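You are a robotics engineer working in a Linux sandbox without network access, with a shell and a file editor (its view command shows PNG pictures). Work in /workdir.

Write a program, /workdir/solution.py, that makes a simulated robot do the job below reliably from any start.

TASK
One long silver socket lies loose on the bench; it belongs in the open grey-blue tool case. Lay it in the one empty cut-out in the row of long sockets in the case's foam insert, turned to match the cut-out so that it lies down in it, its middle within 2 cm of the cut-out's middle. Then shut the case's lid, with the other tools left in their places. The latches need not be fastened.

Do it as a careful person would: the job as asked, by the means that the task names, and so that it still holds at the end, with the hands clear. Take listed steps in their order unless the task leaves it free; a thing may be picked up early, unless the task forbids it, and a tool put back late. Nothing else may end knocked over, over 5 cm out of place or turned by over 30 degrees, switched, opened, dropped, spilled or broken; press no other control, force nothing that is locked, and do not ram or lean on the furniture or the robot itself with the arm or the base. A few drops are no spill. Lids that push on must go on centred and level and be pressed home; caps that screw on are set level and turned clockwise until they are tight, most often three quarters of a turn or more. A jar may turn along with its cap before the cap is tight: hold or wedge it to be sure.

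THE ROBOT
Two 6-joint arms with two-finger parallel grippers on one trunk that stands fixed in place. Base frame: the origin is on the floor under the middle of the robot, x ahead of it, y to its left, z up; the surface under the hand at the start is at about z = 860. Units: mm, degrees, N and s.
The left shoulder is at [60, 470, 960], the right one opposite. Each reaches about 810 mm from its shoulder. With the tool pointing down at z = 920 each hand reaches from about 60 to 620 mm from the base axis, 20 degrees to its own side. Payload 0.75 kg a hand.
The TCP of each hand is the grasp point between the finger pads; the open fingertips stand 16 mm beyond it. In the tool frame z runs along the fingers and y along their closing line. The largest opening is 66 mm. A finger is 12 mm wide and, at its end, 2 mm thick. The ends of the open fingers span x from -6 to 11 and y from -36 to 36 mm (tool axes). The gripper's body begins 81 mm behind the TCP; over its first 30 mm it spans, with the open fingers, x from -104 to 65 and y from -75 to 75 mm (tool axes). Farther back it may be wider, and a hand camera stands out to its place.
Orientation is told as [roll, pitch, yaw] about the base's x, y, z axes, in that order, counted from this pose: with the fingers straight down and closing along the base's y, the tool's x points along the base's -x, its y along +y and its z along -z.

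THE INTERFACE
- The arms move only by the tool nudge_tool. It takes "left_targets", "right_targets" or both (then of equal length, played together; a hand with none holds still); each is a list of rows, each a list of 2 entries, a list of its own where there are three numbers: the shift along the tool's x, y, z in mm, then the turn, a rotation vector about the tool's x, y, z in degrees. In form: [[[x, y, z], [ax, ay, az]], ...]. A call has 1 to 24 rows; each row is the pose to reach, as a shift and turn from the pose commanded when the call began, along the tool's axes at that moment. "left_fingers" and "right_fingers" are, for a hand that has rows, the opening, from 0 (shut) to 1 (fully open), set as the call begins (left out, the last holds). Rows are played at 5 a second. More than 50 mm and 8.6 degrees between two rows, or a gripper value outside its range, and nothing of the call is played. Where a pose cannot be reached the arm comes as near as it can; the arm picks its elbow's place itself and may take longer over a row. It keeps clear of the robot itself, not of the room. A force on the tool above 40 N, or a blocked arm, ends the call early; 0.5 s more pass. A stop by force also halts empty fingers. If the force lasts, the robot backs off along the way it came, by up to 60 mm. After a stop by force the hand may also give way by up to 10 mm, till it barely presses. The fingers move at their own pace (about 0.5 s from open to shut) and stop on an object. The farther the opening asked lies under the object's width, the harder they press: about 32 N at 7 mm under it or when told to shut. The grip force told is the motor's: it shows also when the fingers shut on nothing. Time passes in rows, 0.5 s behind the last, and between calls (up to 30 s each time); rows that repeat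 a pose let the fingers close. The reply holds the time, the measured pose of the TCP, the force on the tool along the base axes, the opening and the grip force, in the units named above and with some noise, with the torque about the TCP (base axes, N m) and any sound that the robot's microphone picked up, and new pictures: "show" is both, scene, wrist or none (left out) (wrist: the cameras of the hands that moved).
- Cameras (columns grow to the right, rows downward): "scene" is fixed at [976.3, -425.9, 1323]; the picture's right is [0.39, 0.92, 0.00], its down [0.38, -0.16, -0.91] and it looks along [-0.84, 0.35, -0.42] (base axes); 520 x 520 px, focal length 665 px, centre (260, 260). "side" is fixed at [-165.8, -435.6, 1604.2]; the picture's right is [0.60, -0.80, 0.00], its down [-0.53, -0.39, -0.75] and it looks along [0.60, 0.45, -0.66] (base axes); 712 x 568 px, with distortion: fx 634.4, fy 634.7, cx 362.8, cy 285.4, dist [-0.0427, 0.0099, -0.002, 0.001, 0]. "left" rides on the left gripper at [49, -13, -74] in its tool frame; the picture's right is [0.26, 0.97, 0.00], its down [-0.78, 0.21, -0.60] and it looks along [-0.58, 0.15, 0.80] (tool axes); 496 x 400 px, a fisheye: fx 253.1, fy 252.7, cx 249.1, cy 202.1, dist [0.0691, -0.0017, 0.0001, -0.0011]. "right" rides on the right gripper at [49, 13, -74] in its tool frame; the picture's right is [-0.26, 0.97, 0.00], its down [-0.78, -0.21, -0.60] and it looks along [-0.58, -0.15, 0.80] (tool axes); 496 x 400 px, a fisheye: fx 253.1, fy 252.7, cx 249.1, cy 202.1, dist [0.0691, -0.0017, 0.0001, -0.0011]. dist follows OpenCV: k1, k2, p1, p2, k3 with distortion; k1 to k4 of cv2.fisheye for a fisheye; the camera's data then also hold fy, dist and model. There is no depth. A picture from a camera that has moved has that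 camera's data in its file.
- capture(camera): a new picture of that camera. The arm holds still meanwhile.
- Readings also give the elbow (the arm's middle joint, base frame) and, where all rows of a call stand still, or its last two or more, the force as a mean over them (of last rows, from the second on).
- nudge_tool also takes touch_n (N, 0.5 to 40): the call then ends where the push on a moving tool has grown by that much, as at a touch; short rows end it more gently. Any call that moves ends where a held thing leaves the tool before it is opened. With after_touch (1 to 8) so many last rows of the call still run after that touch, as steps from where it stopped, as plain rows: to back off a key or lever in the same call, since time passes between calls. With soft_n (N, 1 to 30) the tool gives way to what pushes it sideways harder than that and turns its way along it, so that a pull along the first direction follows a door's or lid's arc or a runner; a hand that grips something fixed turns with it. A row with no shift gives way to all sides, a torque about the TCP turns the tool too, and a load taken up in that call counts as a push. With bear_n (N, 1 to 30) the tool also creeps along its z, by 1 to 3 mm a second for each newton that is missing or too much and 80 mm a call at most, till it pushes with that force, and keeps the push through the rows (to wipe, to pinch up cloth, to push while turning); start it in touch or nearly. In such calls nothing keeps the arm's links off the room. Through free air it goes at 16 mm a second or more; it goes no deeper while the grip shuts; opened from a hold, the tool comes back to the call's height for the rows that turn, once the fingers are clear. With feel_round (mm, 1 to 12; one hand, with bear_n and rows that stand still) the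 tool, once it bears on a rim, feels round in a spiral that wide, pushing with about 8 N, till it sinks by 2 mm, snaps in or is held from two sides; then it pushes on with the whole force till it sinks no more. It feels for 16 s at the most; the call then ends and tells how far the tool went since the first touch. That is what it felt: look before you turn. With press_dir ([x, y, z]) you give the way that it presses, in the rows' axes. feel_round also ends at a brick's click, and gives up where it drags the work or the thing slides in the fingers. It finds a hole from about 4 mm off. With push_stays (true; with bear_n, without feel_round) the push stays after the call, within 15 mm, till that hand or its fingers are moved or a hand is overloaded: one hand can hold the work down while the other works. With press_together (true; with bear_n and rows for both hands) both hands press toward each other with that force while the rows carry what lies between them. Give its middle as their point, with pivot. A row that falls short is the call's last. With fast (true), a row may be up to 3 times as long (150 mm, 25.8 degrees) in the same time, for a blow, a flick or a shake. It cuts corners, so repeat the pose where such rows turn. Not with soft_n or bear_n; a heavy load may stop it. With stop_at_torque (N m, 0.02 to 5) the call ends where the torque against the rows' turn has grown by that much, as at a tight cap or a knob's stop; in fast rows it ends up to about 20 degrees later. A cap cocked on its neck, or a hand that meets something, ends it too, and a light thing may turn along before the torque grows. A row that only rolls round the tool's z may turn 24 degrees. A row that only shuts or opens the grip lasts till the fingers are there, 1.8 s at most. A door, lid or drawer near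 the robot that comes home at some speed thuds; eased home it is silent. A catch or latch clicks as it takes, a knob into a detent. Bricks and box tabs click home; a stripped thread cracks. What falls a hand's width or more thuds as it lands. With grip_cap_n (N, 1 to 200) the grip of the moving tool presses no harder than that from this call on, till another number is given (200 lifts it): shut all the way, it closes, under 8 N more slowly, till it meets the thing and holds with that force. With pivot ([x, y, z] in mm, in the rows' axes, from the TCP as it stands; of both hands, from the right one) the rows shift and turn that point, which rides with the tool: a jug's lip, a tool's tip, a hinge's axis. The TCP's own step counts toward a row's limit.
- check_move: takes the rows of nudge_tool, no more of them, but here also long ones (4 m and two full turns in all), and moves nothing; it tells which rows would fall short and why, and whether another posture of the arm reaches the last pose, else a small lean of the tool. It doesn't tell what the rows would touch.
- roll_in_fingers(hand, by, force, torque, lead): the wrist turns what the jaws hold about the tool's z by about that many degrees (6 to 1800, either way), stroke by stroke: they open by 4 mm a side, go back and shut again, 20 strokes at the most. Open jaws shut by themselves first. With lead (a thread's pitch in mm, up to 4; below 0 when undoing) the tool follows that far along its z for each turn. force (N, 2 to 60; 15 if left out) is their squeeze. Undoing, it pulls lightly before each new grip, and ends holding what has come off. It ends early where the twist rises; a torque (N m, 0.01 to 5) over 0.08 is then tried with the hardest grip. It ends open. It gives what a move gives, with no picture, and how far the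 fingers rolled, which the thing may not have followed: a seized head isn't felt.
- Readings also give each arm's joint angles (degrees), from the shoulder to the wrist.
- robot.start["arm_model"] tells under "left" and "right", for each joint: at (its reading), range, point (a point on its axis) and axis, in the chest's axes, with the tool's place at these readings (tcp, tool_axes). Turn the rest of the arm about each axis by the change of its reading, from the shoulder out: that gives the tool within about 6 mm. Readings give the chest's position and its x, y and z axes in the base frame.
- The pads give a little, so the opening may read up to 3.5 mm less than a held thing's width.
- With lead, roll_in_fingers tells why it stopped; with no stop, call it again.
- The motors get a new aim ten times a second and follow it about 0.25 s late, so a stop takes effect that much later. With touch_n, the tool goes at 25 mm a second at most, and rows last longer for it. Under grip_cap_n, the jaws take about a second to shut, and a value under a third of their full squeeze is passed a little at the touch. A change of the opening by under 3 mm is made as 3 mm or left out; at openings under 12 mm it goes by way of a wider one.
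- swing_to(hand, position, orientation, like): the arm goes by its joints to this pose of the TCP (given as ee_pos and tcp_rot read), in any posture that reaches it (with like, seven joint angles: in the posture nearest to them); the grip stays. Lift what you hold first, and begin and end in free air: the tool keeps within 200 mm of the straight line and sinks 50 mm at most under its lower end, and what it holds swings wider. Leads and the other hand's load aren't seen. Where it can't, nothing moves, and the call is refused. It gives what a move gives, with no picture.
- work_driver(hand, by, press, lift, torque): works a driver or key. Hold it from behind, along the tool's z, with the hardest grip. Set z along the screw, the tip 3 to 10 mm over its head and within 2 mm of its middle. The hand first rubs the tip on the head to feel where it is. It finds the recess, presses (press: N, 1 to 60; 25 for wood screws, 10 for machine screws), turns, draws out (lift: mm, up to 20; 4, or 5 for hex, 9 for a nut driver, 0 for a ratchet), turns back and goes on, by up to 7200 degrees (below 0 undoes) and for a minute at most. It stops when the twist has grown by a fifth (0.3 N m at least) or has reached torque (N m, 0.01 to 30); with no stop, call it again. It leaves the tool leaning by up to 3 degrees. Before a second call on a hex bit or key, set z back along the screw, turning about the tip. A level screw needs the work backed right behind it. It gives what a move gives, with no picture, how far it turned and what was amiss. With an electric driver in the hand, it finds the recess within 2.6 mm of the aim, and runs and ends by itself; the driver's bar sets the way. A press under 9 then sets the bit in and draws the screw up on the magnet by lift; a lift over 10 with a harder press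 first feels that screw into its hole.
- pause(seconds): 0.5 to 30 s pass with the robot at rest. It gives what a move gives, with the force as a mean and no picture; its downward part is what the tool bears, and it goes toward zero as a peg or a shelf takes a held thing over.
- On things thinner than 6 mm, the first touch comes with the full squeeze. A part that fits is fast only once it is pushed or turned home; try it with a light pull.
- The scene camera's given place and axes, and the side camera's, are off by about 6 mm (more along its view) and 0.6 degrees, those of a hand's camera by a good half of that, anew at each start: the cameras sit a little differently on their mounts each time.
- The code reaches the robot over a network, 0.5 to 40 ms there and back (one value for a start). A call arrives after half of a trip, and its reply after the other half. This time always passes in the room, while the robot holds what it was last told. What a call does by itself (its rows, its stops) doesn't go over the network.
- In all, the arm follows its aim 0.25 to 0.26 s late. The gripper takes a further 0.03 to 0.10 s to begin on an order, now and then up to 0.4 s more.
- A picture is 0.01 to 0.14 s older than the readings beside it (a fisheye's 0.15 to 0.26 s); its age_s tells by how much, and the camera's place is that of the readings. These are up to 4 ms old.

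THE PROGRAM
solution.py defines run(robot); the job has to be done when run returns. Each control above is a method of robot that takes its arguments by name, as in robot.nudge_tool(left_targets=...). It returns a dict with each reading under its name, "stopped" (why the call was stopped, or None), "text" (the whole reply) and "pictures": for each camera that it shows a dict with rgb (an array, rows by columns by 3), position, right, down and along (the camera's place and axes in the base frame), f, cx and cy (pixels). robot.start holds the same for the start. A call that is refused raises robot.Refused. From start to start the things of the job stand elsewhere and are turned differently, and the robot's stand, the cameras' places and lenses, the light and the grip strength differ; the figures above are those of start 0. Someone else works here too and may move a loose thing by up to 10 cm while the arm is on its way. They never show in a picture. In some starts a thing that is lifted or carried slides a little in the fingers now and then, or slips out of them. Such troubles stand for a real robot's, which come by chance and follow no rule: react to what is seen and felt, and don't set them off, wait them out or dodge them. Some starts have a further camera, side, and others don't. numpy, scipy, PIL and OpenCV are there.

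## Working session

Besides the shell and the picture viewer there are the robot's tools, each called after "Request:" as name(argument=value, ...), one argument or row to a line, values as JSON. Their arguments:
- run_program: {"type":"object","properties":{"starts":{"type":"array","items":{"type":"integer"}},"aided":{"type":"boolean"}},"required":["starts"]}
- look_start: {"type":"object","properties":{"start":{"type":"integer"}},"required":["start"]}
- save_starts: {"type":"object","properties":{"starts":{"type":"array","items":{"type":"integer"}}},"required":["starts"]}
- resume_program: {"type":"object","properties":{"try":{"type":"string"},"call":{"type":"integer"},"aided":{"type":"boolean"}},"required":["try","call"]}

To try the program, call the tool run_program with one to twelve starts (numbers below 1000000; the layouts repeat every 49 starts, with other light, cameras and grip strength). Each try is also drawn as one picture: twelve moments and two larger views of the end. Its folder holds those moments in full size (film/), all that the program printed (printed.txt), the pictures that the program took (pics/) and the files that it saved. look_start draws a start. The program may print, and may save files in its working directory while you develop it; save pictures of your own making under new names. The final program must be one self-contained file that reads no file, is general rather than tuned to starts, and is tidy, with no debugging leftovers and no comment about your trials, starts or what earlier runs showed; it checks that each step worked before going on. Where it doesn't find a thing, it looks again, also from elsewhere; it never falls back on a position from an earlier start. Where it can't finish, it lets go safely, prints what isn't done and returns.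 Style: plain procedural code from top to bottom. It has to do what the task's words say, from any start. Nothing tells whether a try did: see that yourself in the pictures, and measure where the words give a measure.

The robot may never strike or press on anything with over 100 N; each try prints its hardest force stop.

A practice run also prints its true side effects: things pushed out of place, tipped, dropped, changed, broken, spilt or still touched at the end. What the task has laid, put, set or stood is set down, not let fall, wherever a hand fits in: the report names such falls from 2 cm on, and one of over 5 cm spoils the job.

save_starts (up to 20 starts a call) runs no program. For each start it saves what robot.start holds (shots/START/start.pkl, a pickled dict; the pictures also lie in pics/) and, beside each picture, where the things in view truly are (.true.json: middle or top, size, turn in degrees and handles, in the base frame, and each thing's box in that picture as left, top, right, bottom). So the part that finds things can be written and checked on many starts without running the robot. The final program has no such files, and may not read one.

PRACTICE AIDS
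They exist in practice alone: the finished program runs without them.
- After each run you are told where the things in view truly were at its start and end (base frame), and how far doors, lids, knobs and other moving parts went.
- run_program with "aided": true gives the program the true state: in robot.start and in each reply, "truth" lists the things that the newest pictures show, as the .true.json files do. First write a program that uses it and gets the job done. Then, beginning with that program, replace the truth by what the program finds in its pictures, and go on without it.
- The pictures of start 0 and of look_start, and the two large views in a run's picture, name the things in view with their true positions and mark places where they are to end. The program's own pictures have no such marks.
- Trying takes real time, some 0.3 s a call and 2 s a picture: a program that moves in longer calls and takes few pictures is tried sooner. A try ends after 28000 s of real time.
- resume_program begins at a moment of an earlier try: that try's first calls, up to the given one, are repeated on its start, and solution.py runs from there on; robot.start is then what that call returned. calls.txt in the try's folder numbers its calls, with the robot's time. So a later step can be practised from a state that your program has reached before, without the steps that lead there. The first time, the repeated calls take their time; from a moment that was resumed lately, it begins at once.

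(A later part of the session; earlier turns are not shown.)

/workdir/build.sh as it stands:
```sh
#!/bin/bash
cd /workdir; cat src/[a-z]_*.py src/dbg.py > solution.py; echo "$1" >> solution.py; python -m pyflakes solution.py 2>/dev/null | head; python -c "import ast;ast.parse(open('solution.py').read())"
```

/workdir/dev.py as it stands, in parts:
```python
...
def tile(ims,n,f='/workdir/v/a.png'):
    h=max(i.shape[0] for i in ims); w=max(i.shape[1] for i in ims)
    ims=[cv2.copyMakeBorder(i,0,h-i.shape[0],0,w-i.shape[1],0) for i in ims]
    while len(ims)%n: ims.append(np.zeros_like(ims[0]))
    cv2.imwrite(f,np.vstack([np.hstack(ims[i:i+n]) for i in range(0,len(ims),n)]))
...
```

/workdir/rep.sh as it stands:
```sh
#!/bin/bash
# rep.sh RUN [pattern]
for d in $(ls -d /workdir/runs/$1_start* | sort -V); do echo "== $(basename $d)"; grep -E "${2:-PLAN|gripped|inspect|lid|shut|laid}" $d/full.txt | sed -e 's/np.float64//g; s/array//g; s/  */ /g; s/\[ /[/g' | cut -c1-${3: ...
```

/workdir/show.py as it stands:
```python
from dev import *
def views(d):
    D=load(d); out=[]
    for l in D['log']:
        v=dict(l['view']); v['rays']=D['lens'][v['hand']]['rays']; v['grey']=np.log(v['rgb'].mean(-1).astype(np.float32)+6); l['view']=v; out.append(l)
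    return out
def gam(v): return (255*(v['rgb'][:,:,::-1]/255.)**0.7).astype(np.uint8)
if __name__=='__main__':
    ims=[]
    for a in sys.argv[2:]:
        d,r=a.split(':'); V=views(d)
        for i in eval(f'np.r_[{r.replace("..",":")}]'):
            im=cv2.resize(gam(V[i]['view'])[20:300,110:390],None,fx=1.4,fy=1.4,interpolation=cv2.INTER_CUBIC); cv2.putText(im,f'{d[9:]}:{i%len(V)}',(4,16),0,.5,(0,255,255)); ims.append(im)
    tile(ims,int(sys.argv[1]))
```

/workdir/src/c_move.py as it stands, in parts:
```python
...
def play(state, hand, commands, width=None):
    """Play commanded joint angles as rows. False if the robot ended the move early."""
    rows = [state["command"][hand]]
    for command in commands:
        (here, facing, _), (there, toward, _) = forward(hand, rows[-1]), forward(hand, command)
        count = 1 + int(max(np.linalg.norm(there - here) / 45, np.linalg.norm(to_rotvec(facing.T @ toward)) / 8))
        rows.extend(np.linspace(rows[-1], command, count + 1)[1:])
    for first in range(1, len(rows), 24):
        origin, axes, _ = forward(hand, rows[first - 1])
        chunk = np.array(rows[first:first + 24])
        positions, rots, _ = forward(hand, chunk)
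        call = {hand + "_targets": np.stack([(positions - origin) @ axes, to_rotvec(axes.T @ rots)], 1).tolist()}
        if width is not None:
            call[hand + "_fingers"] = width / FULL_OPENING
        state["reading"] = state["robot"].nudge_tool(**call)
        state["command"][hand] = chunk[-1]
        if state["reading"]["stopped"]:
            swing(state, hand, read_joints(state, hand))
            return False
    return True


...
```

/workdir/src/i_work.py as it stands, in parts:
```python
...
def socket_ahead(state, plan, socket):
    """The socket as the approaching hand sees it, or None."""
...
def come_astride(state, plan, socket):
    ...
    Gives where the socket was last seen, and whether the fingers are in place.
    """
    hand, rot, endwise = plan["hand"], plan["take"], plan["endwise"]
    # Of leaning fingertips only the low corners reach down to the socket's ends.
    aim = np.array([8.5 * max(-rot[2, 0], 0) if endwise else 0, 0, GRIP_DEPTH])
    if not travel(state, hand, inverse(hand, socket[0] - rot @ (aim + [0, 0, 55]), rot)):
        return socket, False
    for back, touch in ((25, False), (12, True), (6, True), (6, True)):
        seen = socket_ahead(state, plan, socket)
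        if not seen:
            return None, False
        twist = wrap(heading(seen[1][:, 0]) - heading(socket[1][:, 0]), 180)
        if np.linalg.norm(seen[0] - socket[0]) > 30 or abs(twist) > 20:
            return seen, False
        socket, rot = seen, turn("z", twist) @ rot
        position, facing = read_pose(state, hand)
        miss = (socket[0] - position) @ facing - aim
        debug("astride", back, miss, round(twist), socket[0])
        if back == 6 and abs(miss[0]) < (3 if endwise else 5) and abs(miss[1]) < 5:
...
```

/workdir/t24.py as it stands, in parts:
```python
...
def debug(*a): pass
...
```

Request:
run_program(
  starts=[78,127,176,225,52,101],
)

```text
start 78: the program ran to its end; ended at 256 s after 142 calls; force stops 0; side effects: none; picture: runs/023_start78/film.png
truly, at the start (base frame, mm): 10 mm deep socket middle [385.0, 150.0, 867.0], turned -90.0 degrees; tool case foam top [402.0, -12.0, 874.0], turned -33.0 degrees; tool case lid middle [453.0, 66.0, 933.0], turned to 105.0 degrees (shut 0.0, open 105.0); tool case left latch middle [416.0, 96.0, 1006.0], turned to 80.0 degrees (shut 0.0, open 80.0); 13 mm deep socket middle [313.0, 20.0, 875.0], turned -33.0 degrees; tool case right latch middle [496.0, 44.0, 1006.0], turned to 80.0 degrees (shut 0.0, open 80.0); spinner handle middle [400.0, 31.0, 877.0], turned -123.0 degrees; 12 mm deep socket middle [335.0, 5.0, 874.0], turned -33.0 degrees; tee handle head middle [373.0, 23.0, 875.0], slid to -0.0 (shut 0.0, open 47.0); sliding tee handle middle [373.0, 23.0, 872.0], turned -33.0 degrees; 11 mm deep socket middle [356.0, -8.0, 874.0], turned -33.0 degrees; 9 mm deep socket middle [401.0, -38.0, 872.0], turned -34.0 degrees; 8 mm deep socket middle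 [423.0, -52.0, 872.0], turned -34.0 degrees; tool case middle [401.0, -14.0, 872.0], turned -33.0 degrees; 7 mm deep socket middle [445.0, -67.0, 872.0], turned -33.0 degrees; 6 mm deep socket middle [467.0, -82.0, 872.0], turned -33.0 degrees
truly, at the end (base frame, mm): 10 mm deep socket middle [374.0, -26.0, 873.0], turned -33.0 degrees; tool case foam top [397.0, -14.0, 874.0], turned -33.0 degrees; tool case lid middle [397.0, -14.0, 904.0], turned to -0.0 degrees (shut 0.0, open 105.0); parts tray middle [600.0, 435.0, 870.0], turned -94.0 degrees; tool case right latch middle [398.0, -100.0, 890.0], turned to 79.7 degrees (shut 0.0, open 80.0); tool case left latch middle [318.0, -47.0, 890.0], turned to 79.7 degrees (shut 0.0, open 80.0)
truly, parts that move: tool case lid turns from 0 (shut) to 105 (open) degrees: 105 at the start, -0 to 105 on the way, -0 at the end; tool case left latch turns from 0 (shut) to 80 (open) degrees: 80 at the start, 79.7 to 80 on the way, 79.7 at the end; tool case right latch turns from 0 (shut) to 80 (open) degrees: 80 at the start, 79.7 to 80 on the way, 79.7 at the end; tee handle head slides from 0 (shut) to 47 (open) mm: -0 at the start, -0 to -0 on the way, -0 at the end; universal joint tip turns from 0 (shut) to 40 (open) degrees: 0 at the start, 0 to 0 on the way, 0 at the end; universal joint cross turns from 0 (shut) to 40 (open) degrees: 0 at the start, 0 to 0 on the way, -0 at the end; breaker bar head turns from 0 (shut) to 90 (open) degrees: -0 at the start, -0 to -0 on the way, -0 at the end

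start 127: the program ran to its end; ended at 287 s after 168 calls; force stops 0; side effects: none; picture: runs/023_start127/film.png
truly, at the start (base frame, mm): 10 mm deep socket middle [385.0, 150.0, 867.0], turned -90.0 degrees; tool case foam top [402.0, -12.0, 874.0], turned -33.0 degrees; tool case lid middle [453.0, 66.0, 933.0], turned to 105.0 degrees (shut 0.0, open 105.0); tool case left latch middle [416.0, 96.0, 1006.0], turned to 80.0 degrees (shut 0.0, open 80.0); tool case right latch middle [496.0, 44.0, 1006.0], turned to 80.0 degrees (shut 0.0, open 80.0); 12 mm deep socket middle [335.0, 5.0, 874.0], turned -33.0 degrees; 11 mm deep socket middle [356.0, -8.0, 874.0], turned -33.0 degrees; 13 mm deep socket middle [313.0, 20.0, 875.0], turned -33.0 degrees; spinner handle middle [400.0, 31.0, 877.0], turned -123.0 degrees; 9 mm deep socket middle [401.0, -38.0, 872.0], turned -34.0 degrees; tee handle head middle [373.0, 23.0, 875.0], slid to -0.0 (shut 0.0, open 47.0); sliding tee handle middle [373.0, 23.0, 872.0], turned -33.0 degrees; 8 mm deep socket middle [423.0, -52.0, 872.0], turned -34.0 degrees; tool case middle [401.0, -13.0, 872.0], turned -33.0 degrees; 7 mm deep socket middle [445.0, -67.0, 872.0], turned -33.0 degrees; 6 mm deep socket middle [467.0, -81.0, 872.0], turned -33.0 degrees
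truly, at the end (base frame, mm): 10 mm deep socket middle [377.0, -26.0, 873.0], turned 147.0 degrees; tool case foam top [401.0, -15.0, 874.0], turned -32.0 degrees; tool case lid middle [401.0, -15.0, 904.0], turned to -0.0 degrees (shut 0.0, open 105.0); parts tray middle [600.0, 435.0, 870.0], turned -94.0 degrees; tool case right latch middle [404.0, -101.0, 890.0], turned to 79.7 degrees (shut 0.0, open 80.0); tool case left latch middle [322.0, -49.0, 890.0], turned to 79.7 degrees (shut 0.0, open 80.0)
truly, parts that move: tool case lid turns from 0 (shut) to 105 (open) degrees: 105 at the start, -0 to 105 on the way, -0 at the end; tool case left latch turns from 0 (shut) to 80 (open) degrees: 80 at the start, 79.7 to 80 on the way, 79.7 at the end; tool case right latch turns from 0 (shut) to 80 (open) degrees: 80 at the start, 79.7 to 80 on the way, 79.7 at the end; tee handle head slides from 0 (shut) to 47 (open) mm: -0 at the start, -0 to -0 on the way, -0 at the end; universal joint tip turns from 0 (shut) to 40 (open) degrees: 0 at the start, 0 to 0 on the way, 0 at the end; universal joint cross turns from 0 (shut) to 40 (open) degrees: 0 at the start, 0 to 0 on the way, -0 at the end; breaker bar head turns from 0 (shut) to 90 (open) degrees: -0 at the start, -0 to -0 on the way, -0 at the end; ratchet drive square turns from 0 (shut) to 360 (open) degrees: -0 at the start, -0 to -0 on the way, -0 at the end

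start 176: the program ran to its end; ended at 378 s after 226 calls; force stops 0; side effects: none; picture: runs/023_start176/film.png
truly, at the start (base frame, mm): 10 mm deep socket middle [385.0, 150.0, 867.0], turned -90.0 degrees; tool case foam top [402.0, -12.0, 874.0], turned -33.0 degrees; tool case lid middle [453.0, 66.0, 933.0], turned to 105.0 degrees (shut 0.0, open 105.0); tool case left latch middle [416.0, 96.0, 1006.0], turned to 80.0 degrees (shut 0.0, open 80.0); tool case right latch middle [496.0, 44.0, 1006.0], turned to 80.0 degrees (shut 0.0, open 80.0); 12 mm deep socket middle [335.0, 5.0, 874.0], turned -33.0 degrees; 11 mm deep socket middle [356.0, -8.0, 874.0], turned -33.0 degrees; 13 mm deep socket middle [313.0, 20.0, 875.0], turned -33.0 degrees; spinner handle middle [400.0, 31.0, 877.0], turned -123.0 degrees; 9 mm deep socket middle [401.0, -38.0, 872.0], turned -34.0 degrees; tee handle head middle [373.0, 23.0, 875.0], slid to -0.0 (shut 0.0, open 47.0); sliding tee handle middle [373.0, 23.0, 872.0], turned -33.0 degrees; 8 mm deep socket middle [423.0, -52.0, 872.0], turned -34.0 degrees; tool case middle [401.0, -13.0, 872.0], turned -33.0 degrees; 7 mm deep socket middle [445.0, -67.0, 872.0], turned -33.0 degrees; 6 mm deep socket middle [467.0, -81.0, 872.0], turned -33.0 degrees
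truly, at the end (base frame, mm): 10 mm deep socket middle [376.0, -25.0, 873.0], turned -34.0 degrees; tool case foam top [401.0, -14.0, 874.0], turned -34.0 degrees; tool case lid middle [401.0, -14.0, 904.0], turned to -0.0 degrees (shut 0.0, open 105.0); parts tray middle [600.0, 435.0, 870.0], turned -94.0 degrees; tool case right latch middle [401.0, -100.0, 890.0], turned to 79.7 degrees (shut 0.0, open 80.0)
truly, parts that move: tool case lid turns from 0 (shut) to 105 (open) degrees: 105 at the start, -0 to 105 on the way, -0 at the end; tool case left latch turns from 0 (shut) to 80 (open) degrees: 80 at the start, 79.8 to 80 on the way, 79.8 at the end; tool case right latch turns from 0 (shut) to 80 (open) degrees: 80 at the start, 79.7 to 80 on the way, 79.7 at the end; tee handle head slides from 0 (shut) to 47 (open) mm: -0 at the start, -0 to -0 on the way, -0 at the end; universal joint tip turns from 0 (shut) to 40 (open) degrees: 0 at the start, 0 to 0 on the way, 0 at the end; universal joint cross turns from 0 (shut) to 40 (open) degrees: 0 at the start, -0.1 to 0 on the way, -0.1 at the end; breaker bar head turns from 0 (shut) to 90 (open) degrees: -0 at the start, -0 to -0 on the way, -0 at the end

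start 225: the program ran to its end; ended at 235 s after 131 calls; force stops 0; side effects: none; picture: runs/023_start225/film.png
truly, at the start (base frame, mm): 10 mm deep socket middle [385.0, 150.0, 867.0], turned -90.0 degrees; tool case foam top [402.0, -12.0, 874.0], turned -33.0 degrees; tool case lid middle [453.0, 66.0, 933.0], turned to 105.0 degrees (shut 0.0, open 105.0); tool case left latch middle [416.0, 96.0, 1006.0], turned to 80.0 degrees (shut 0.0, open 80.0); tool case right latch middle [496.0, 44.0, 1006.0], turned to 80.0 degrees (shut 0.0, open 80.0); spinner handle middle [400.0, 31.0, 877.0], turned -123.0 degrees; 12 mm deep socket middle [335.0, 5.0, 874.0], turned -33.0 degrees; 11 mm deep socket middle [356.0, -8.0, 874.0], turned -33.0 degrees; 13 mm deep socket middle [313.0, 20.0, 875.0], turned -33.0 degrees; tee handle head middle [373.0, 23.0, 875.0], slid to -0.0 (shut 0.0, open 47.0); 9 mm deep socket middle [401.0, -38.0, 872.0], turned -34.0 degrees; sliding tee handle middle [373.0, 23.0, 872.0], turned -33.0 degrees; 8 mm deep socket middle [423.0, -52.0, 872.0], turned -34.0 degrees; tool case middle [401.0, -14.0, 872.0], turned -33.0 degrees; 7 mm deep socket middle [445.0, -67.0, 872.0], turned -33.0 degrees; 6 mm deep socket middle [467.0, -82.0, 872.0], turned -33.0 degrees
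truly, at the end (base frame, mm): 10 mm deep socket middle [371.0, -33.0, 873.0], turned -29.0 degrees; tool case foam top [395.0, -20.0, 874.0], turned -29.0 degrees; tool case lid middle [395.0, -20.0, 904.0], turned to -0.0 degrees (shut 0.0, open 105.0); parts tray middle [600.0, 435.0, 870.0], turned -94.0 degrees; tool case right latch middle [402.0, -106.0, 890.0], turned to 79.4 degrees (shut 0.0, open 80.0); tool case left latch middle [318.0, -59.0, 890.0], turned to 79.4 degrees (shut 0.0, open 80.0)
truly, parts that move: tool case lid turns from 0 (shut) to 105 (open) degrees: 105 at the start, -0 to 105 on the way, -0 at the end; tool case left latch turns from 0 (shut) to 80 (open) degrees: 80 at the start, 79.4 to 80 on the way, 79.4 at the end; tool case right latch turns from 0 (shut) to 80 (open) degrees: 80 at the start, 79.4 to 80 on the way, 79.4 at the end; tee handle head slides from 0 (shut) to 47 (open) mm: -0 at the start, -0 to -0 on the way, -0 at the end; universal joint tip turns from 0 (shut) to 40 (open) degrees: 0 at the start, 0 to 0 on the way, 0 at the end; universal joint cross turns from 0 (shut) to 40 (open) degrees: 0 at the start, 0 to 0 on the way, -0 at the end; ratchet drive square turns from 0 (shut) to 360 (open) degrees: -0 at the start, -0 to -0 on the way, -0 at the end; breaker bar head turns from 0 (shut) to 90 (open) degrees: -0 at the start, -0 to -0 on the way, -0 at the end

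start 52: the program ran to its end; ended at 245 s after 139 calls; force stops 0; side effects: none; picture: runs/023_start52/film.png
truly, at the start (base frame, mm): 10 mm deep socket middle [335.0, 100.0, 867.0], turned -90.0 degrees; tool case foam top [395.0, -88.0, 874.0], turned -13.0 degrees; tool case lid middle [415.0, 3.0, 933.0], turned to 105.0 degrees (shut 0.0, open 105.0); tool case left latch middle [370.0, 18.0, 1006.0], turned to 80.0 degrees (shut 0.0, open 80.0); tool case right latch middle [463.0, -3.0, 1006.0], turned to 80.0 degrees (shut 0.0, open 80.0); 13 mm deep socket middle [300.0, -90.0, 875.0], turned -13.0 degrees; 12 mm deep socket middle [326.0, -95.0, 874.0], turned -13.0 degrees; 11 mm deep socket middle [350.0, -101.0, 874.0], turned -13.0 degrees; tee handle head middle [356.0, -65.0, 875.0], slid to -0.0 (shut 0.0, open 47.0); sliding tee handle middle [356.0, -65.0, 872.0], turned -13.0 degrees; spinner handle middle [378.0, -48.0, 877.0], turned -103.0 degrees; 9 mm deep socket middle [403.0, -113.0, 872.0], turned -13.0 degrees; tool case middle [395.0, -90.0, 872.0], turned -13.0 degrees; 8 mm deep socket middle [429.0, -118.0, 872.0], turned -13.0 degrees; 7 mm deep socket middle [455.0, -124.0, 872.0], turned -12.0 degrees; universal joint middle [470.0, -67.0, 872.0], turned 95.0 degrees
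truly, at the end (base frame, mm): 10 mm deep socket middle [377.0, -105.0, 873.0], turned -13.0 degrees; tool case foam top [396.0, -86.0, 874.0], turned -13.0 degrees; tool case lid middle [396.0, -86.0, 904.0], turned to -0.0 degrees (shut 0.0, open 105.0); tool case left latch middle [334.0, -145.0, 890.0], turned to 79.6 degrees (shut 0.0, open 80.0); tool case right latch middle [427.0, -166.0, 890.0], turned to 79.6 degrees (shut 0.0, open 80.0); 11 mm deep socket middle [351.0, -99.0, 874.0], turned -13.0 degrees; 9 mm deep socket middle [404.0, -111.0, 872.0], turned -13.0 degrees; 12 mm deep socket middle [327.0, -93.0, 874.0], turned -13.0 degrees; 8 mm deep socket middle [430.0, -117.0, 872.0], turned -13.0 degrees; 13 mm deep socket middle [302.0, -87.0, 875.0], turned -13.0 degrees; 7 mm deep socket middle [456.0, -123.0, 872.0], turned -13.0 degrees; 6 mm deep socket middle [482.0, -128.0, 872.0], turned -13.0 degrees; tool case middle [396.0, -88.0, 872.0], turned -13.0 degrees; microfibre cloth middle [620.0, -560.0, 866.0], its own corners [[508.0, -482.0, 863.0], [534.0, -655.0, 863.0], [731.0, -638.0, 864.0], [706.0, -453.0, 863.0]], 95% lying open; tee handle head middle [357.0, -63.0, 875.0], slid to -0.0 (shut 0.0, open 47.0); sliding tee handle middle [357.0, -63.0, 872.0], turned -13.0 degrees
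truly, parts that move: tool case lid turns from 0 (shut) to 105 (open) degrees: 105 at the start, -0 to 105 on the way, -0 at the end; tool case left latch turns from 0 (shut) to 80 (open) degrees: 80 at the start, 79.6 to 80 on the way, 79.6 at the end; tool case right latch turns from 0 (shut) to 80 (open) degrees: 80 at the start, 79.6 to 80 on the way, 79.6 at the end; tee handle head slides from 0 (shut) to 47 (open) mm: -0 at the start, -0 to -0 on the way, -0 at the end; universal joint cross turns from 0 (shut) to 40 (open) degrees: 0 at the start, 0 to 0 on the way, -0 at the end; universal joint tip turns from 0 (shut) to 40 (open) degrees: 0 at the start, 0 to 0 on the way, 0 at the end; breaker bar head turns from 0 (shut) to 90 (open) degrees: -0 at the start, -0 to -0 on the way, -0 at the end

start 101: the program ran to its end; ended at 255 s after 145 calls; force stops 1, the hardest at 43 N; side effects: none; picture: runs/023_start101/film.png
truly, at the start (base frame, mm): 10 mm deep socket middle [335.0, 100.0, 867.0], turned -90.0 degrees; tool case foam top [395.0, -88.0, 874.0], turned -13.0 degrees; tool case lid middle [415.0, 3.0, 933.0], turned to 105.0 degrees (shut 0.0, open 105.0); tool case left latch middle [370.0, 18.0, 1006.0], turned to 80.0 degrees (shut 0.0, open 80.0); tool case right latch middle [463.0, -3.0, 1006.0], turned to 80.0 degrees (shut 0.0, open 80.0); 12 mm deep socket middle [326.0, -95.0, 874.0], turned -13.0 degrees; 11 mm deep socket middle [350.0, -101.0, 874.0], turned -13.0 degrees; 13 mm deep socket middle [300.0, -90.0, 875.0], turned -13.0 degrees; tee handle head middle [356.0, -66.0, 875.0], slid to -0.0 (shut 0.0, open 47.0); 9 mm deep socket middle [403.0, -113.0, 872.0], turned -13.0 degrees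; sliding tee handle middle [356.0, -66.0, 872.0], turned -13.0 degrees; spinner handle middle [378.0, -49.0, 877.0], turned -103.0 degrees; 8 mm deep socket middle [429.0, -118.0, 872.0], turned -13.0 degrees; tool case middle [395.0, -90.0, 872.0], turned -13.0 degrees; 7 mm deep socket middle [455.0, -124.0, 872.0], turned -12.0 degrees; 6 mm deep socket middle [481.0, -130.0, 872.0], turned -12.0 degrees
truly, at the end (base frame, mm): 10 mm deep socket middle [380.0, -101.0, 873.0], turned -11.0 degrees; tool case foam top [398.0, -81.0, 874.0], turned -11.0 degrees; tool case lid middle [398.0, -81.0, 904.0], turned to -0.0 degrees (shut 0.0, open 105.0); parts tray middle [550.0, 385.0, 870.0], turned -94.0 degrees; tool case left latch middle [338.0, -142.0, 890.0], turned to 79.5 degrees (shut 0.0, open 80.0); tool case right latch middle [432.0, -160.0, 890.0], turned to 79.5 degrees (shut 0.0, open 80.0); 11 mm deep socket middle [355.0, -96.0, 874.0], turned -11.0 degrees; 12 mm deep socket middle [329.0, -91.0, 874.0], turned -11.0 degrees; 9 mm deep socket middle [407.0, -105.0, 872.0], turned -11.0 degrees; 13 mm deep socket middle [303.0, -86.0, 875.0], turned -11.0 degrees; 8 mm deep socket middle [432.0, -110.0, 872.0], turned -11.0 degrees; 7 mm deep socket middle [458.0, -116.0, 872.0], turned -11.0 degrees; tool case middle [398.0, -83.0, 872.0], turned -11.0 degrees; 6 mm deep socket middle [485.0, -121.0, 872.0], turned -11.0 degrees; microfibre cloth middle [620.0, -561.0, 866.0], its own corners [[508.0, -482.0, 863.0], [534.0, -655.0, 863.0], [731.0, -638.0, 864.0], [706.0, -453.0, 863.0]], 95% lying open
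truly, parts that move: tool case lid turns from 0 (shut) to 105 (open) degrees: 105 at the start, -0 to 105 on the way, -0 at the end; tool case left latch turns from 0 (shut) to 80 (open) degrees: 80 at the start, 79.5 to 80 on the way, 79.5 at the end; tool case right latch turns from 0 (shut) to 80 (open) degrees: 80 at the start, 79.5 to 80 on the way, 79.5 at the end; tee handle head slides from 0 (shut) to 47 (open) mm: -0 at the start, -0 to -0 on the way, -0 at the end; universal joint cross turns from 0 (shut) to 40 (open) degrees: 0 at the start, 0 to 0 on the way, -0 at the end; breaker bar head turns from 0 (shut) to 90 (open) degrees: -0 at the start, -0 to -0 on the way, -0 at the end; universal joint tip turns from 0 (shut) to 40 (open) degrees: 0 at the start, 0 to 0 on the way, -0 at the end
```

```bash
cd /workdir && ./rep.sh 023 "PLAN|astride 6|touch|gripped|held|down|slot|slid|stray \[|lid gap" 125 | sed -n '/start101/,/start225/p'; grep -n -i "stop" runs/023_start101/calls.txt runs/023_start101/printed.txt | head
```

```text
== 023_start101
[9] PLAN left 107 True [289. 100. 867.] -89,-20,0 -90,-20,0 edge 234.0
[11] touch 14.7 of 21.0 [-12.8, 19.2, 9.5]
[12] astride 6 [-8.2 2.1 8.6] 0 [339.2 96.6 855.3]
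[12] touch -0.1 of 7.0 [-0.8, 0.1, 7.7]
[13] astride 6 [-1.1 -0.1 8.7] 2 [339.2 96.3 857.3]
[13] gripped 49.9 [-1.9 1.8 19.7]
[13] touch 13.7 of 21.0 [-4.0, 13.3, 27.9]
[13] PLAN right 43 False None 1,-35,10 78,-35,0 edge 234.0
[15] touch 10.1 of 17.5 [-10.0, -26.2, 9.2]
[16] astride 6 [0.4 2.8 -2.1] 0 [293.3 94.4 867. ]
[16] gripped 13.4 [-1.2 2.6 11.8]
[17] held 13.4 0.45 [-1.3 0.7 11.8] 0.45 [-1.3 0.7 11.8]
[18] held 13.4 0.39 [-1.1 0.2 11.9] 0.39 [-1.1 0.2 11.9]
[19] held 13.4 0.4 [-1.5 1.5 11.8] 0.4 [-1.5 1.5 11.8]
[19] touch 16.9 of 24.5 [-1.2, -1.4, 9.2]
[19] down [2.2 1.2 -3.7] 0.8
[20] slid [2.4 9.4 0.3] 13.4
[21] slot -3 1.42 shift -0.4 [-27. 25.5 -26.5 26. -26.5 25.5] aside 0.6 eye [-125.5 -9.3 211.1]
[22] slot -1 1.01 shift -0.4 [-25. 26.5 -24.5 27. -24.5 26.5] aside -2.1 eye [86.8 -52.2 212.9]
[24] touch 19.5 of 24.5 [7.1, 7.1, 17.7]
[24] lid gap True -1.0
== 023_start127
[9] PLAN left 106 True [423. 220. 867.] 88,45,0 10,5,0 edge 278.0
[11] touch 6.8 of 14.0 [-11.4, 16.8, 14.8]
[12] astride 6 [-3.6 1.9 9.8] 0 [384. 136.8 863.3]
[12] touch 0.0 of 7.0 [-9.9, 14.9, 13.9]
[13] astride 6 [2.4 0.2 8. ] 0 [387.5 131.1 860.4]
[13] gripped 0.0 [10.2 0.5 19.6]
[18] PLAN left 77 False [423. 220. 867.] -159,-25,5 -120,-25,0 edge 278.0
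[20] touch 10.3 of 17.5 [15.0, -2.7, 18.5]
[21] astride 6 [-0.8 0.4 -1. ] -2 [413.1 165.8 867. ]
[21] gripped 13.5 [-1.4 0.1 11.2]
[21] touch 18.2 of 24.5 [4.9, 2.3, 14.5]
[21] PLAN left 27 False None -122,0,0 57,0,-15 edge 278.0
[23] touch 15.4 of 21.0 [7.6, -5.8, 18.2]
[24] astride 6 [0. 0.2 -3.7] -3 [424.8 218.4 867. ]
[24] gripped 13.2 [-0.9 -0.1 9. ]
[25] held 13.2 0.59 [-1.8 1.4 8.8] 0.59 [-1.8 1.4 8.8]
[26] held 13.2 0.46 [-1.8 1.3 8.8] 0.46 [-1.8 1.3 8.8]
[27] held 13.2 0.47 [-1.8 1.5 8.7] 0.47 [-1.8 1.5 8.7]
[27] touch 10.7 of 17.5 [3.3, -4.0, 12.5]
[27] down [1.6 3. -2.5] -4.6
[27] touch 15.7 of 21.0 [2.1, -2.2, 12.9]
[27] down [2. -4.2 -2.7] 2.5
[28] slid [-2.1 4.4 0.7] 13.5
[29] slot 1 1.2 shift 0.2 [-27. 25. -27.5 24.5 -26.5 24.5] aside 0.9 eye [-114.8 20.3 214.6]
[30] slot 0 1.0 shift 0.2 [-24. 26.5 -24.5 27. -24.5 26. ] aside -0.2 eye [-69.8 -53.1 228.9]
[32] touch 13.9 of 21.0 [5.0, -9.3, 13.1]
[32] lid gap True 1.6
== 023_start176
[9] PLAN left 108 True [419. 220. 867.] 91,45,0 10,10,0 edge 274.0
[11] touch 8.9 of 14.0 [-8.7, 12.2, 11.2]
[12] astride 6 [-3.6 0.9 7.6] 0 [383.3 139.2 865. ]
[12] touch 1.7 of 7.0 [-9.9, 12.8, 10.6]
[13] astride 6 [-1.2 0.5 7.7] 0 [384.5 132.5 863.1]
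[13] gripped 0.0 [5.3 -0.8 19. ]
[18] PLAN left 63 False None -170,-5,10 56,-5,-15 edge 274.0
[20] touch 11.3 of 17.5 [6.6, -1.8, 18.5]
[21] astride 6 [-1.1 1.2 1.5] 2 [403.8 195.9 865.4]
[21] gripped 13.4 [-0.2 0.6 10.6]
[22] held 13.4 0.5 [0.4 0.2 10.6] 0.5 [0.4 0.2 10.6]
[23] held 13.4 0.48 [0.4 0.4 10.6] 0.48 [0.4 0.4 10.6]
[24] held 13.4 0.45 [0.4 0.4 10.6] 0.45 [0.4 0.4 10.6]
[24] touch 14.5 of 21.0 [4.3, -11.4, 15.1]
[24] down [2.4 0.2 -0.1] -0.2
[25] slid [-2.1 4.9 -1.5] 13.4
[27] slot 8 3.38 shift -0.5 [-25.5 26.5 -25. 26.5 -24. 26.5] aside 5.0 eye [-131.1 -27. 206.6]
[28] stray [-12.7 -20.3 20.3] -96 fit 0.4 [-14.6 -26.1 20.5] -87
[28] PLAN right 55 False [384. -170. 867.] -119,15,0 180,15,0 edge 274.0
[29] stray [-13.9 -23.8 20.3] -90 fit 0.5 [-13.9 -21.3 20.3] -91
[30] stray [-14.2 -24.1 20.3] -92 fit 0.56 [-13.4 -21.5 20.3] -94
[30] touch 11.1 of 17.5 [-7.4, -11.9, 5.8]
[30] gripped 13.3 [2.2 -0.3 10.3]
[30] touch 14.6 of 21.0 [-6.5, -5.5, 12.1]
[30] PLAN right 14 False None -180,20,0 -123,20,0 edge 274.0
[32] touch 10.1 of 17.5 [-14.4, -11.4, 13.6]
[33] astride 6 [-2.1 -0.7 2.1] 2 [390.2 -168. 867. ]
[33] gripped 13.4 [-1.4 -0.7 12.1]
[34] held 13.4 0.38 [-1.7 -0.7 12. ] 0.38 [-1.7 -0.7 12. ]
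[35] held 13.4 0.29 [-0.3 -0.7 11.5] 0.41 [0.9 -0.7 11. ]
[36] held 13.4 0.31 [-1.9 -0.4 12.1] 0.34 [1.1 -0.7 10.9]
[36] touch 2.0 of 7.0 [2.7, 1.5, 8.6]
[36] down [0.6 -0.9 10.2] 4.4
[36] touch 12.4 of 17.5 [-2.0, -2.3, 7.8]
[36] down [-0.4 0.8 0.5] 1.3
[37] slid [0.8 8.9 -0.2] 13.4
[38] slot -1 1.06 shift -0.5 [-25.5 26. -25. 26.5 -24.5 26. ] aside 0.1 eye [-120.9 -19.1 214.3]
[39] slot 1 1.02 shift -0.2 [-28.5 28.5 -28.5 30. -28.5 28. ] aside -2.8 eye [95.9 -124.1 187.5]
[41] touch 11.6 of 17.5 [5.3, -14.7, 12.8]
[41] lid gap True 3.6
== 023_start225
```

```bash
cd /workdir && ./rep.sh 023 "PLAN|astride|touch|gripped" 125 | awk '/==/{n=0} /PLAN/{n++} n<2' ; python - <<'EOF'
from show import *
ims=[]
for d in ('023_start127','023_start176','023_start101'):
  V=views(d)
  for i in (10,11,12):
    l=V[i]; v=l['view']; print(d,i,l['pose'][0].round(1),v['eye'].round(1))
    im=gam(v).copy(); cs,_=cv2.findContours(v['free'].astype(np.uint8),cv2.RETR_LIST,cv2.CHAIN_APPROX_NONE); 
    im=cv2.resize(im[90:240,130:380],None,fx=2,fy=2,interpolation=cv2.INTER_CUBIC)
    cv2.drawContours(im,[(c-[130,90])*2 for c in cs],-1,(0,255,0),1); ims.append(im)
tile(ims,3)
EOF
```

```text
== 023_start52
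[9] PLAN left 105 True [287. 100. 867.] -89,-20,0 -90,-15,0 edge 232.0
[10] astride 25 [1.7 -0.9 54.5] 0 [335. 90.3 869. ]
[11] astride 12 [-0.4 -0.4 24.4] 0 [334.9 90.6 869. ]
[11] touch 14.1 of 21.0 [-11.3, 15.8, 10.2]
[12] astride 6 [-5.3 4.6 4.1] 0 [332.2 91.5 861.1]
[12] touch 0.4 of 7.0 [-6.5, 13.3, 16.3]
[13] astride 6 [-2.3 2.8 9.3] 0 [330.7 91. 857.2]
[13] gripped 49.8 [-2.1 2.3 20.5]
[13] touch 27.4 of 31.5 [-0.8, 1.4, 12.4]
== 023_start78
[9] PLAN left 108 True [417. 220. 867.] 90,45,0 10,5,0 edge 272.0
[10] astride 25 [-0.7 1.4 54.4] 0 [380.4 149.3 867. ]
[11] astride 12 [-0.6 0.7 27.6] 0 [382. 147.5 865.9]
[11] touch 5.2 of 10.5 [-13.8, 16.5, 13.5]
[12] astride 6 [0.2 -1.8 1.8] 0 [382.4 145.5 867.2]
[12] gripped 49.6 [6.1 -1.8 12.8]
[12] touch 18.8 of 24.5 [8.5, -2.2, 18.3]
== 023_start101
[9] PLAN left 107 True [289. 100. 867.] -89,-20,0 -90,-20,0 edge 234.0
[10] astride 25 [-1.1 1.4 55.7] 0 [337.7 94.3 869. ]
[11] astride 12 [0.4 0.3 25. ] 0 [337.6 94.6 869. ]
[11] touch 14.7 of 21.0 [-12.8, 19.2, 9.5]
[12] astride 6 [-8.2 2.1 8.6] 0 [339.2 96.6 855.3]
[12] touch -0.1 of 7.0 [-0.8, 0.1, 7.7]
[13] astride 6 [-1.1 -0.1 8.7] 2 [339.2 96.3 857.3]
[13] gripped 49.9 [-1.9 1.8 19.7]
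[13] touch 13.7 of 21.0 [-4.0, 13.3, 27.9]
== 023_start127
[9] PLAN left 106 True [423. 220. 867.] 88,45,0 10,5,0 edge 278.0
[10] astride 25 [-0.4 2.3 57.4] 0 [378.1 149.6 866. ]
[11] astride 12 [-0.6 0.9 25.7] 0 [379.3 148.9 866. ]
[11] touch 6.8 of 14.0 [-11.4, 16.8, 14.8]
[12] astride 6 [-3.6 1.9 9.8] 0 [384. 136.8 863.3]
[12] touch 0.0 of 7.0 [-9.9, 14.9, 13.9]
[13] astride 6 [2.4 0.2 8. ] 0 [387.5 131.1 860.4]
[13] gripped 0.0 [10.2 0.5 19.6]
== 023_start176
[9] PLAN left 108 True [419. 220. 867.] 91,45,0 10,10,0 edge 274.0
[10] astride 25 [0.7 0.3 53.5] -13 [380.6 150.8 868. ]
[11] astride 12 [-0.6 0.8 26.4] 0 [380.4 149.4 867.7]
[11] touch 8.9 of 14.0 [-8.7, 12.2, 11.2]
[12] astride 6 [-3.6 0.9 7.6] 0 [383.3 139.2 865. ]
[12] touch 1.7 of 7.0 [-9.9, 12.8, 10.6]
[13] astride 6 [-1.2 0.5 7.7] 0 [384.5 132.5 863.1]
[13] gripped 0.0 [5.3 -0.8 19. ]
== 023_start225
[9] PLAN left 107 True [419. 220. 867.] 90,45,0 10,5,0 edge 274.0
[10] astride 25 [0.5 4.5 54.2] 0 [381.2 149.7 867. ]
[11] astride 12 [-1.1 0.8 25. ] 0 [381.4 149.7 867. ]
[11] touch 7.2 of 14.0 [-12.3, 14.5, 12.0]
[12] astride 6 [-0.5 2.6 4.9] 0 [385.5 140.7 864.9]
[12] gripped 49.6 [5.8 2.6 15.5]
[12] touch 26.4 of 31.5 [-3.3, 4.8, 12.0]
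023_start127 10 [379.1 171.1 895.8] [371.7 256.3 916.1]
023_start127 11 [382.3 150.1 879.6] [373.8 235.4 898.7]
023_start127 12 [387.4 138.8 879.6] [379.2 224.3 898.5]
023_start176 10 [384.3 171.6 898. ] [391.3 252.4 919.2]
023_start176 11 [384.6 150.7 879.8] [390.3 231.8 900.5]
023_start176 12 [385.9 142.3 879.7] [392.1 223.3 900.6]
023_start101 10 [337.8 107.2 902.8] [351.5  85.6 988.7]
023_start101 11 [341.   95.6 876.6] [353.3  74.4 962.9]
023_start101 12 [339.  102.2 876.1] [352.7  81.8 962.4]
```

View /workdir/v/a.png

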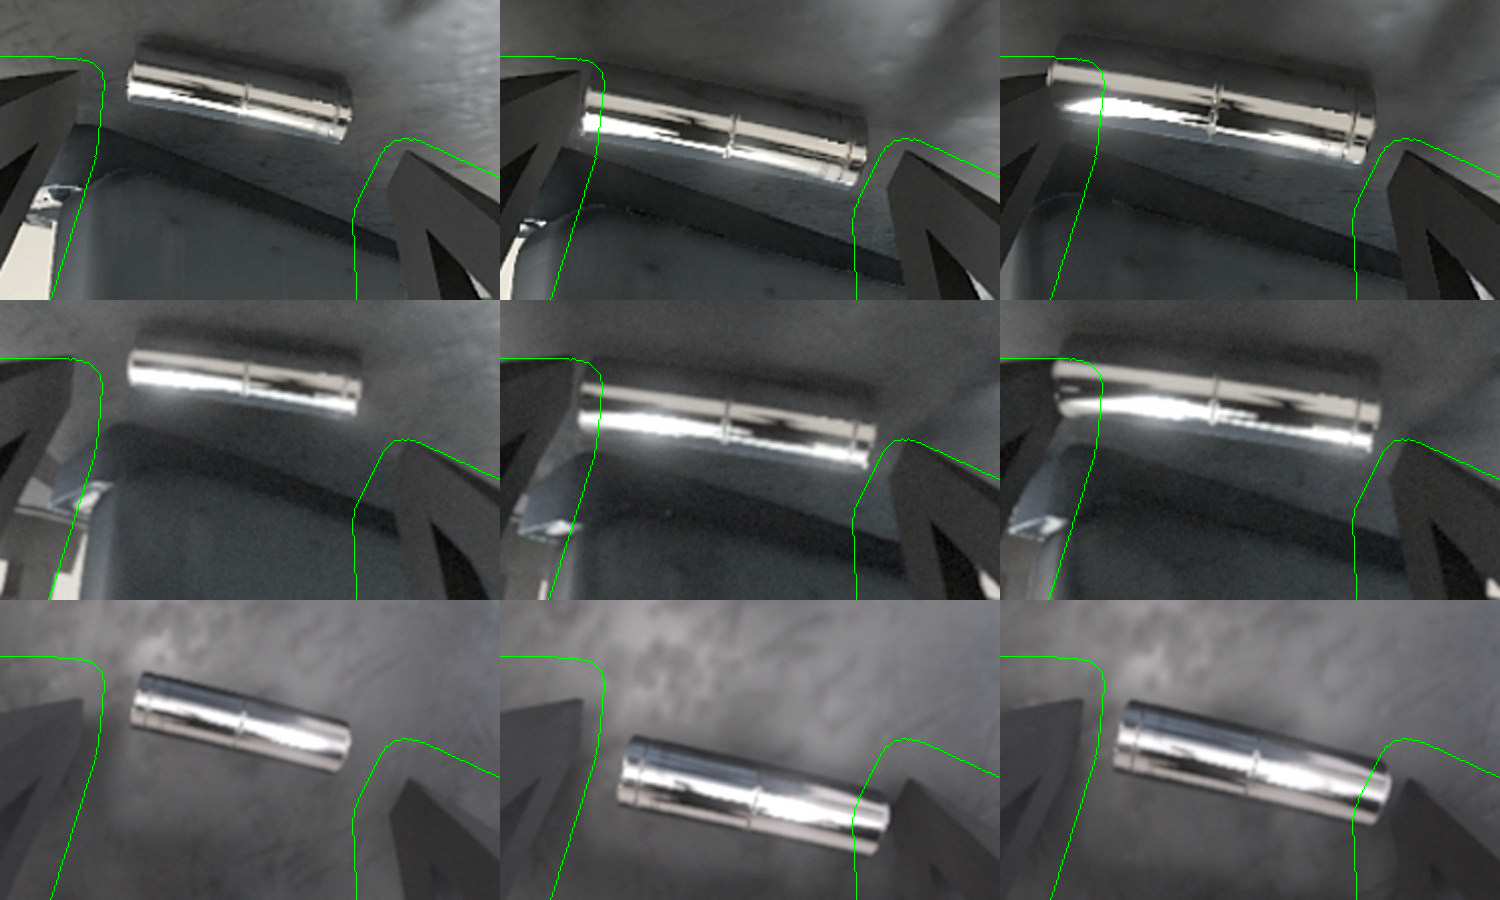

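```bash
cd /workdir && python - <<'EOF'
p='src/i_work.py'; s=open(p).read()
s=s.replace('''        seen = socket_ahead(state, plan, socket)
        if not seen:
''','''        # Once the fingers are down at the socket's ends they hide them, so the last sighting has to do.
        seen = socket if endwise and back == 6 else socket_ahead(state, plan, socket)
        if not seen:
''')
open(p,'w').write(s)
p='src/c_move.py'; s=open(p).read()
s=s.replace('''        if state["reading"]["stopped"]:
''','''        if state["reading"]["stopped"]:
            debug("STOPPED", state["reading"]["stopped"], [f.name for f in __import__("traceback").extract_stack()][-5:-1])
''')
open(p,'w').write(s)
EOF
./build.sh ""
```

```text
(no output)
```

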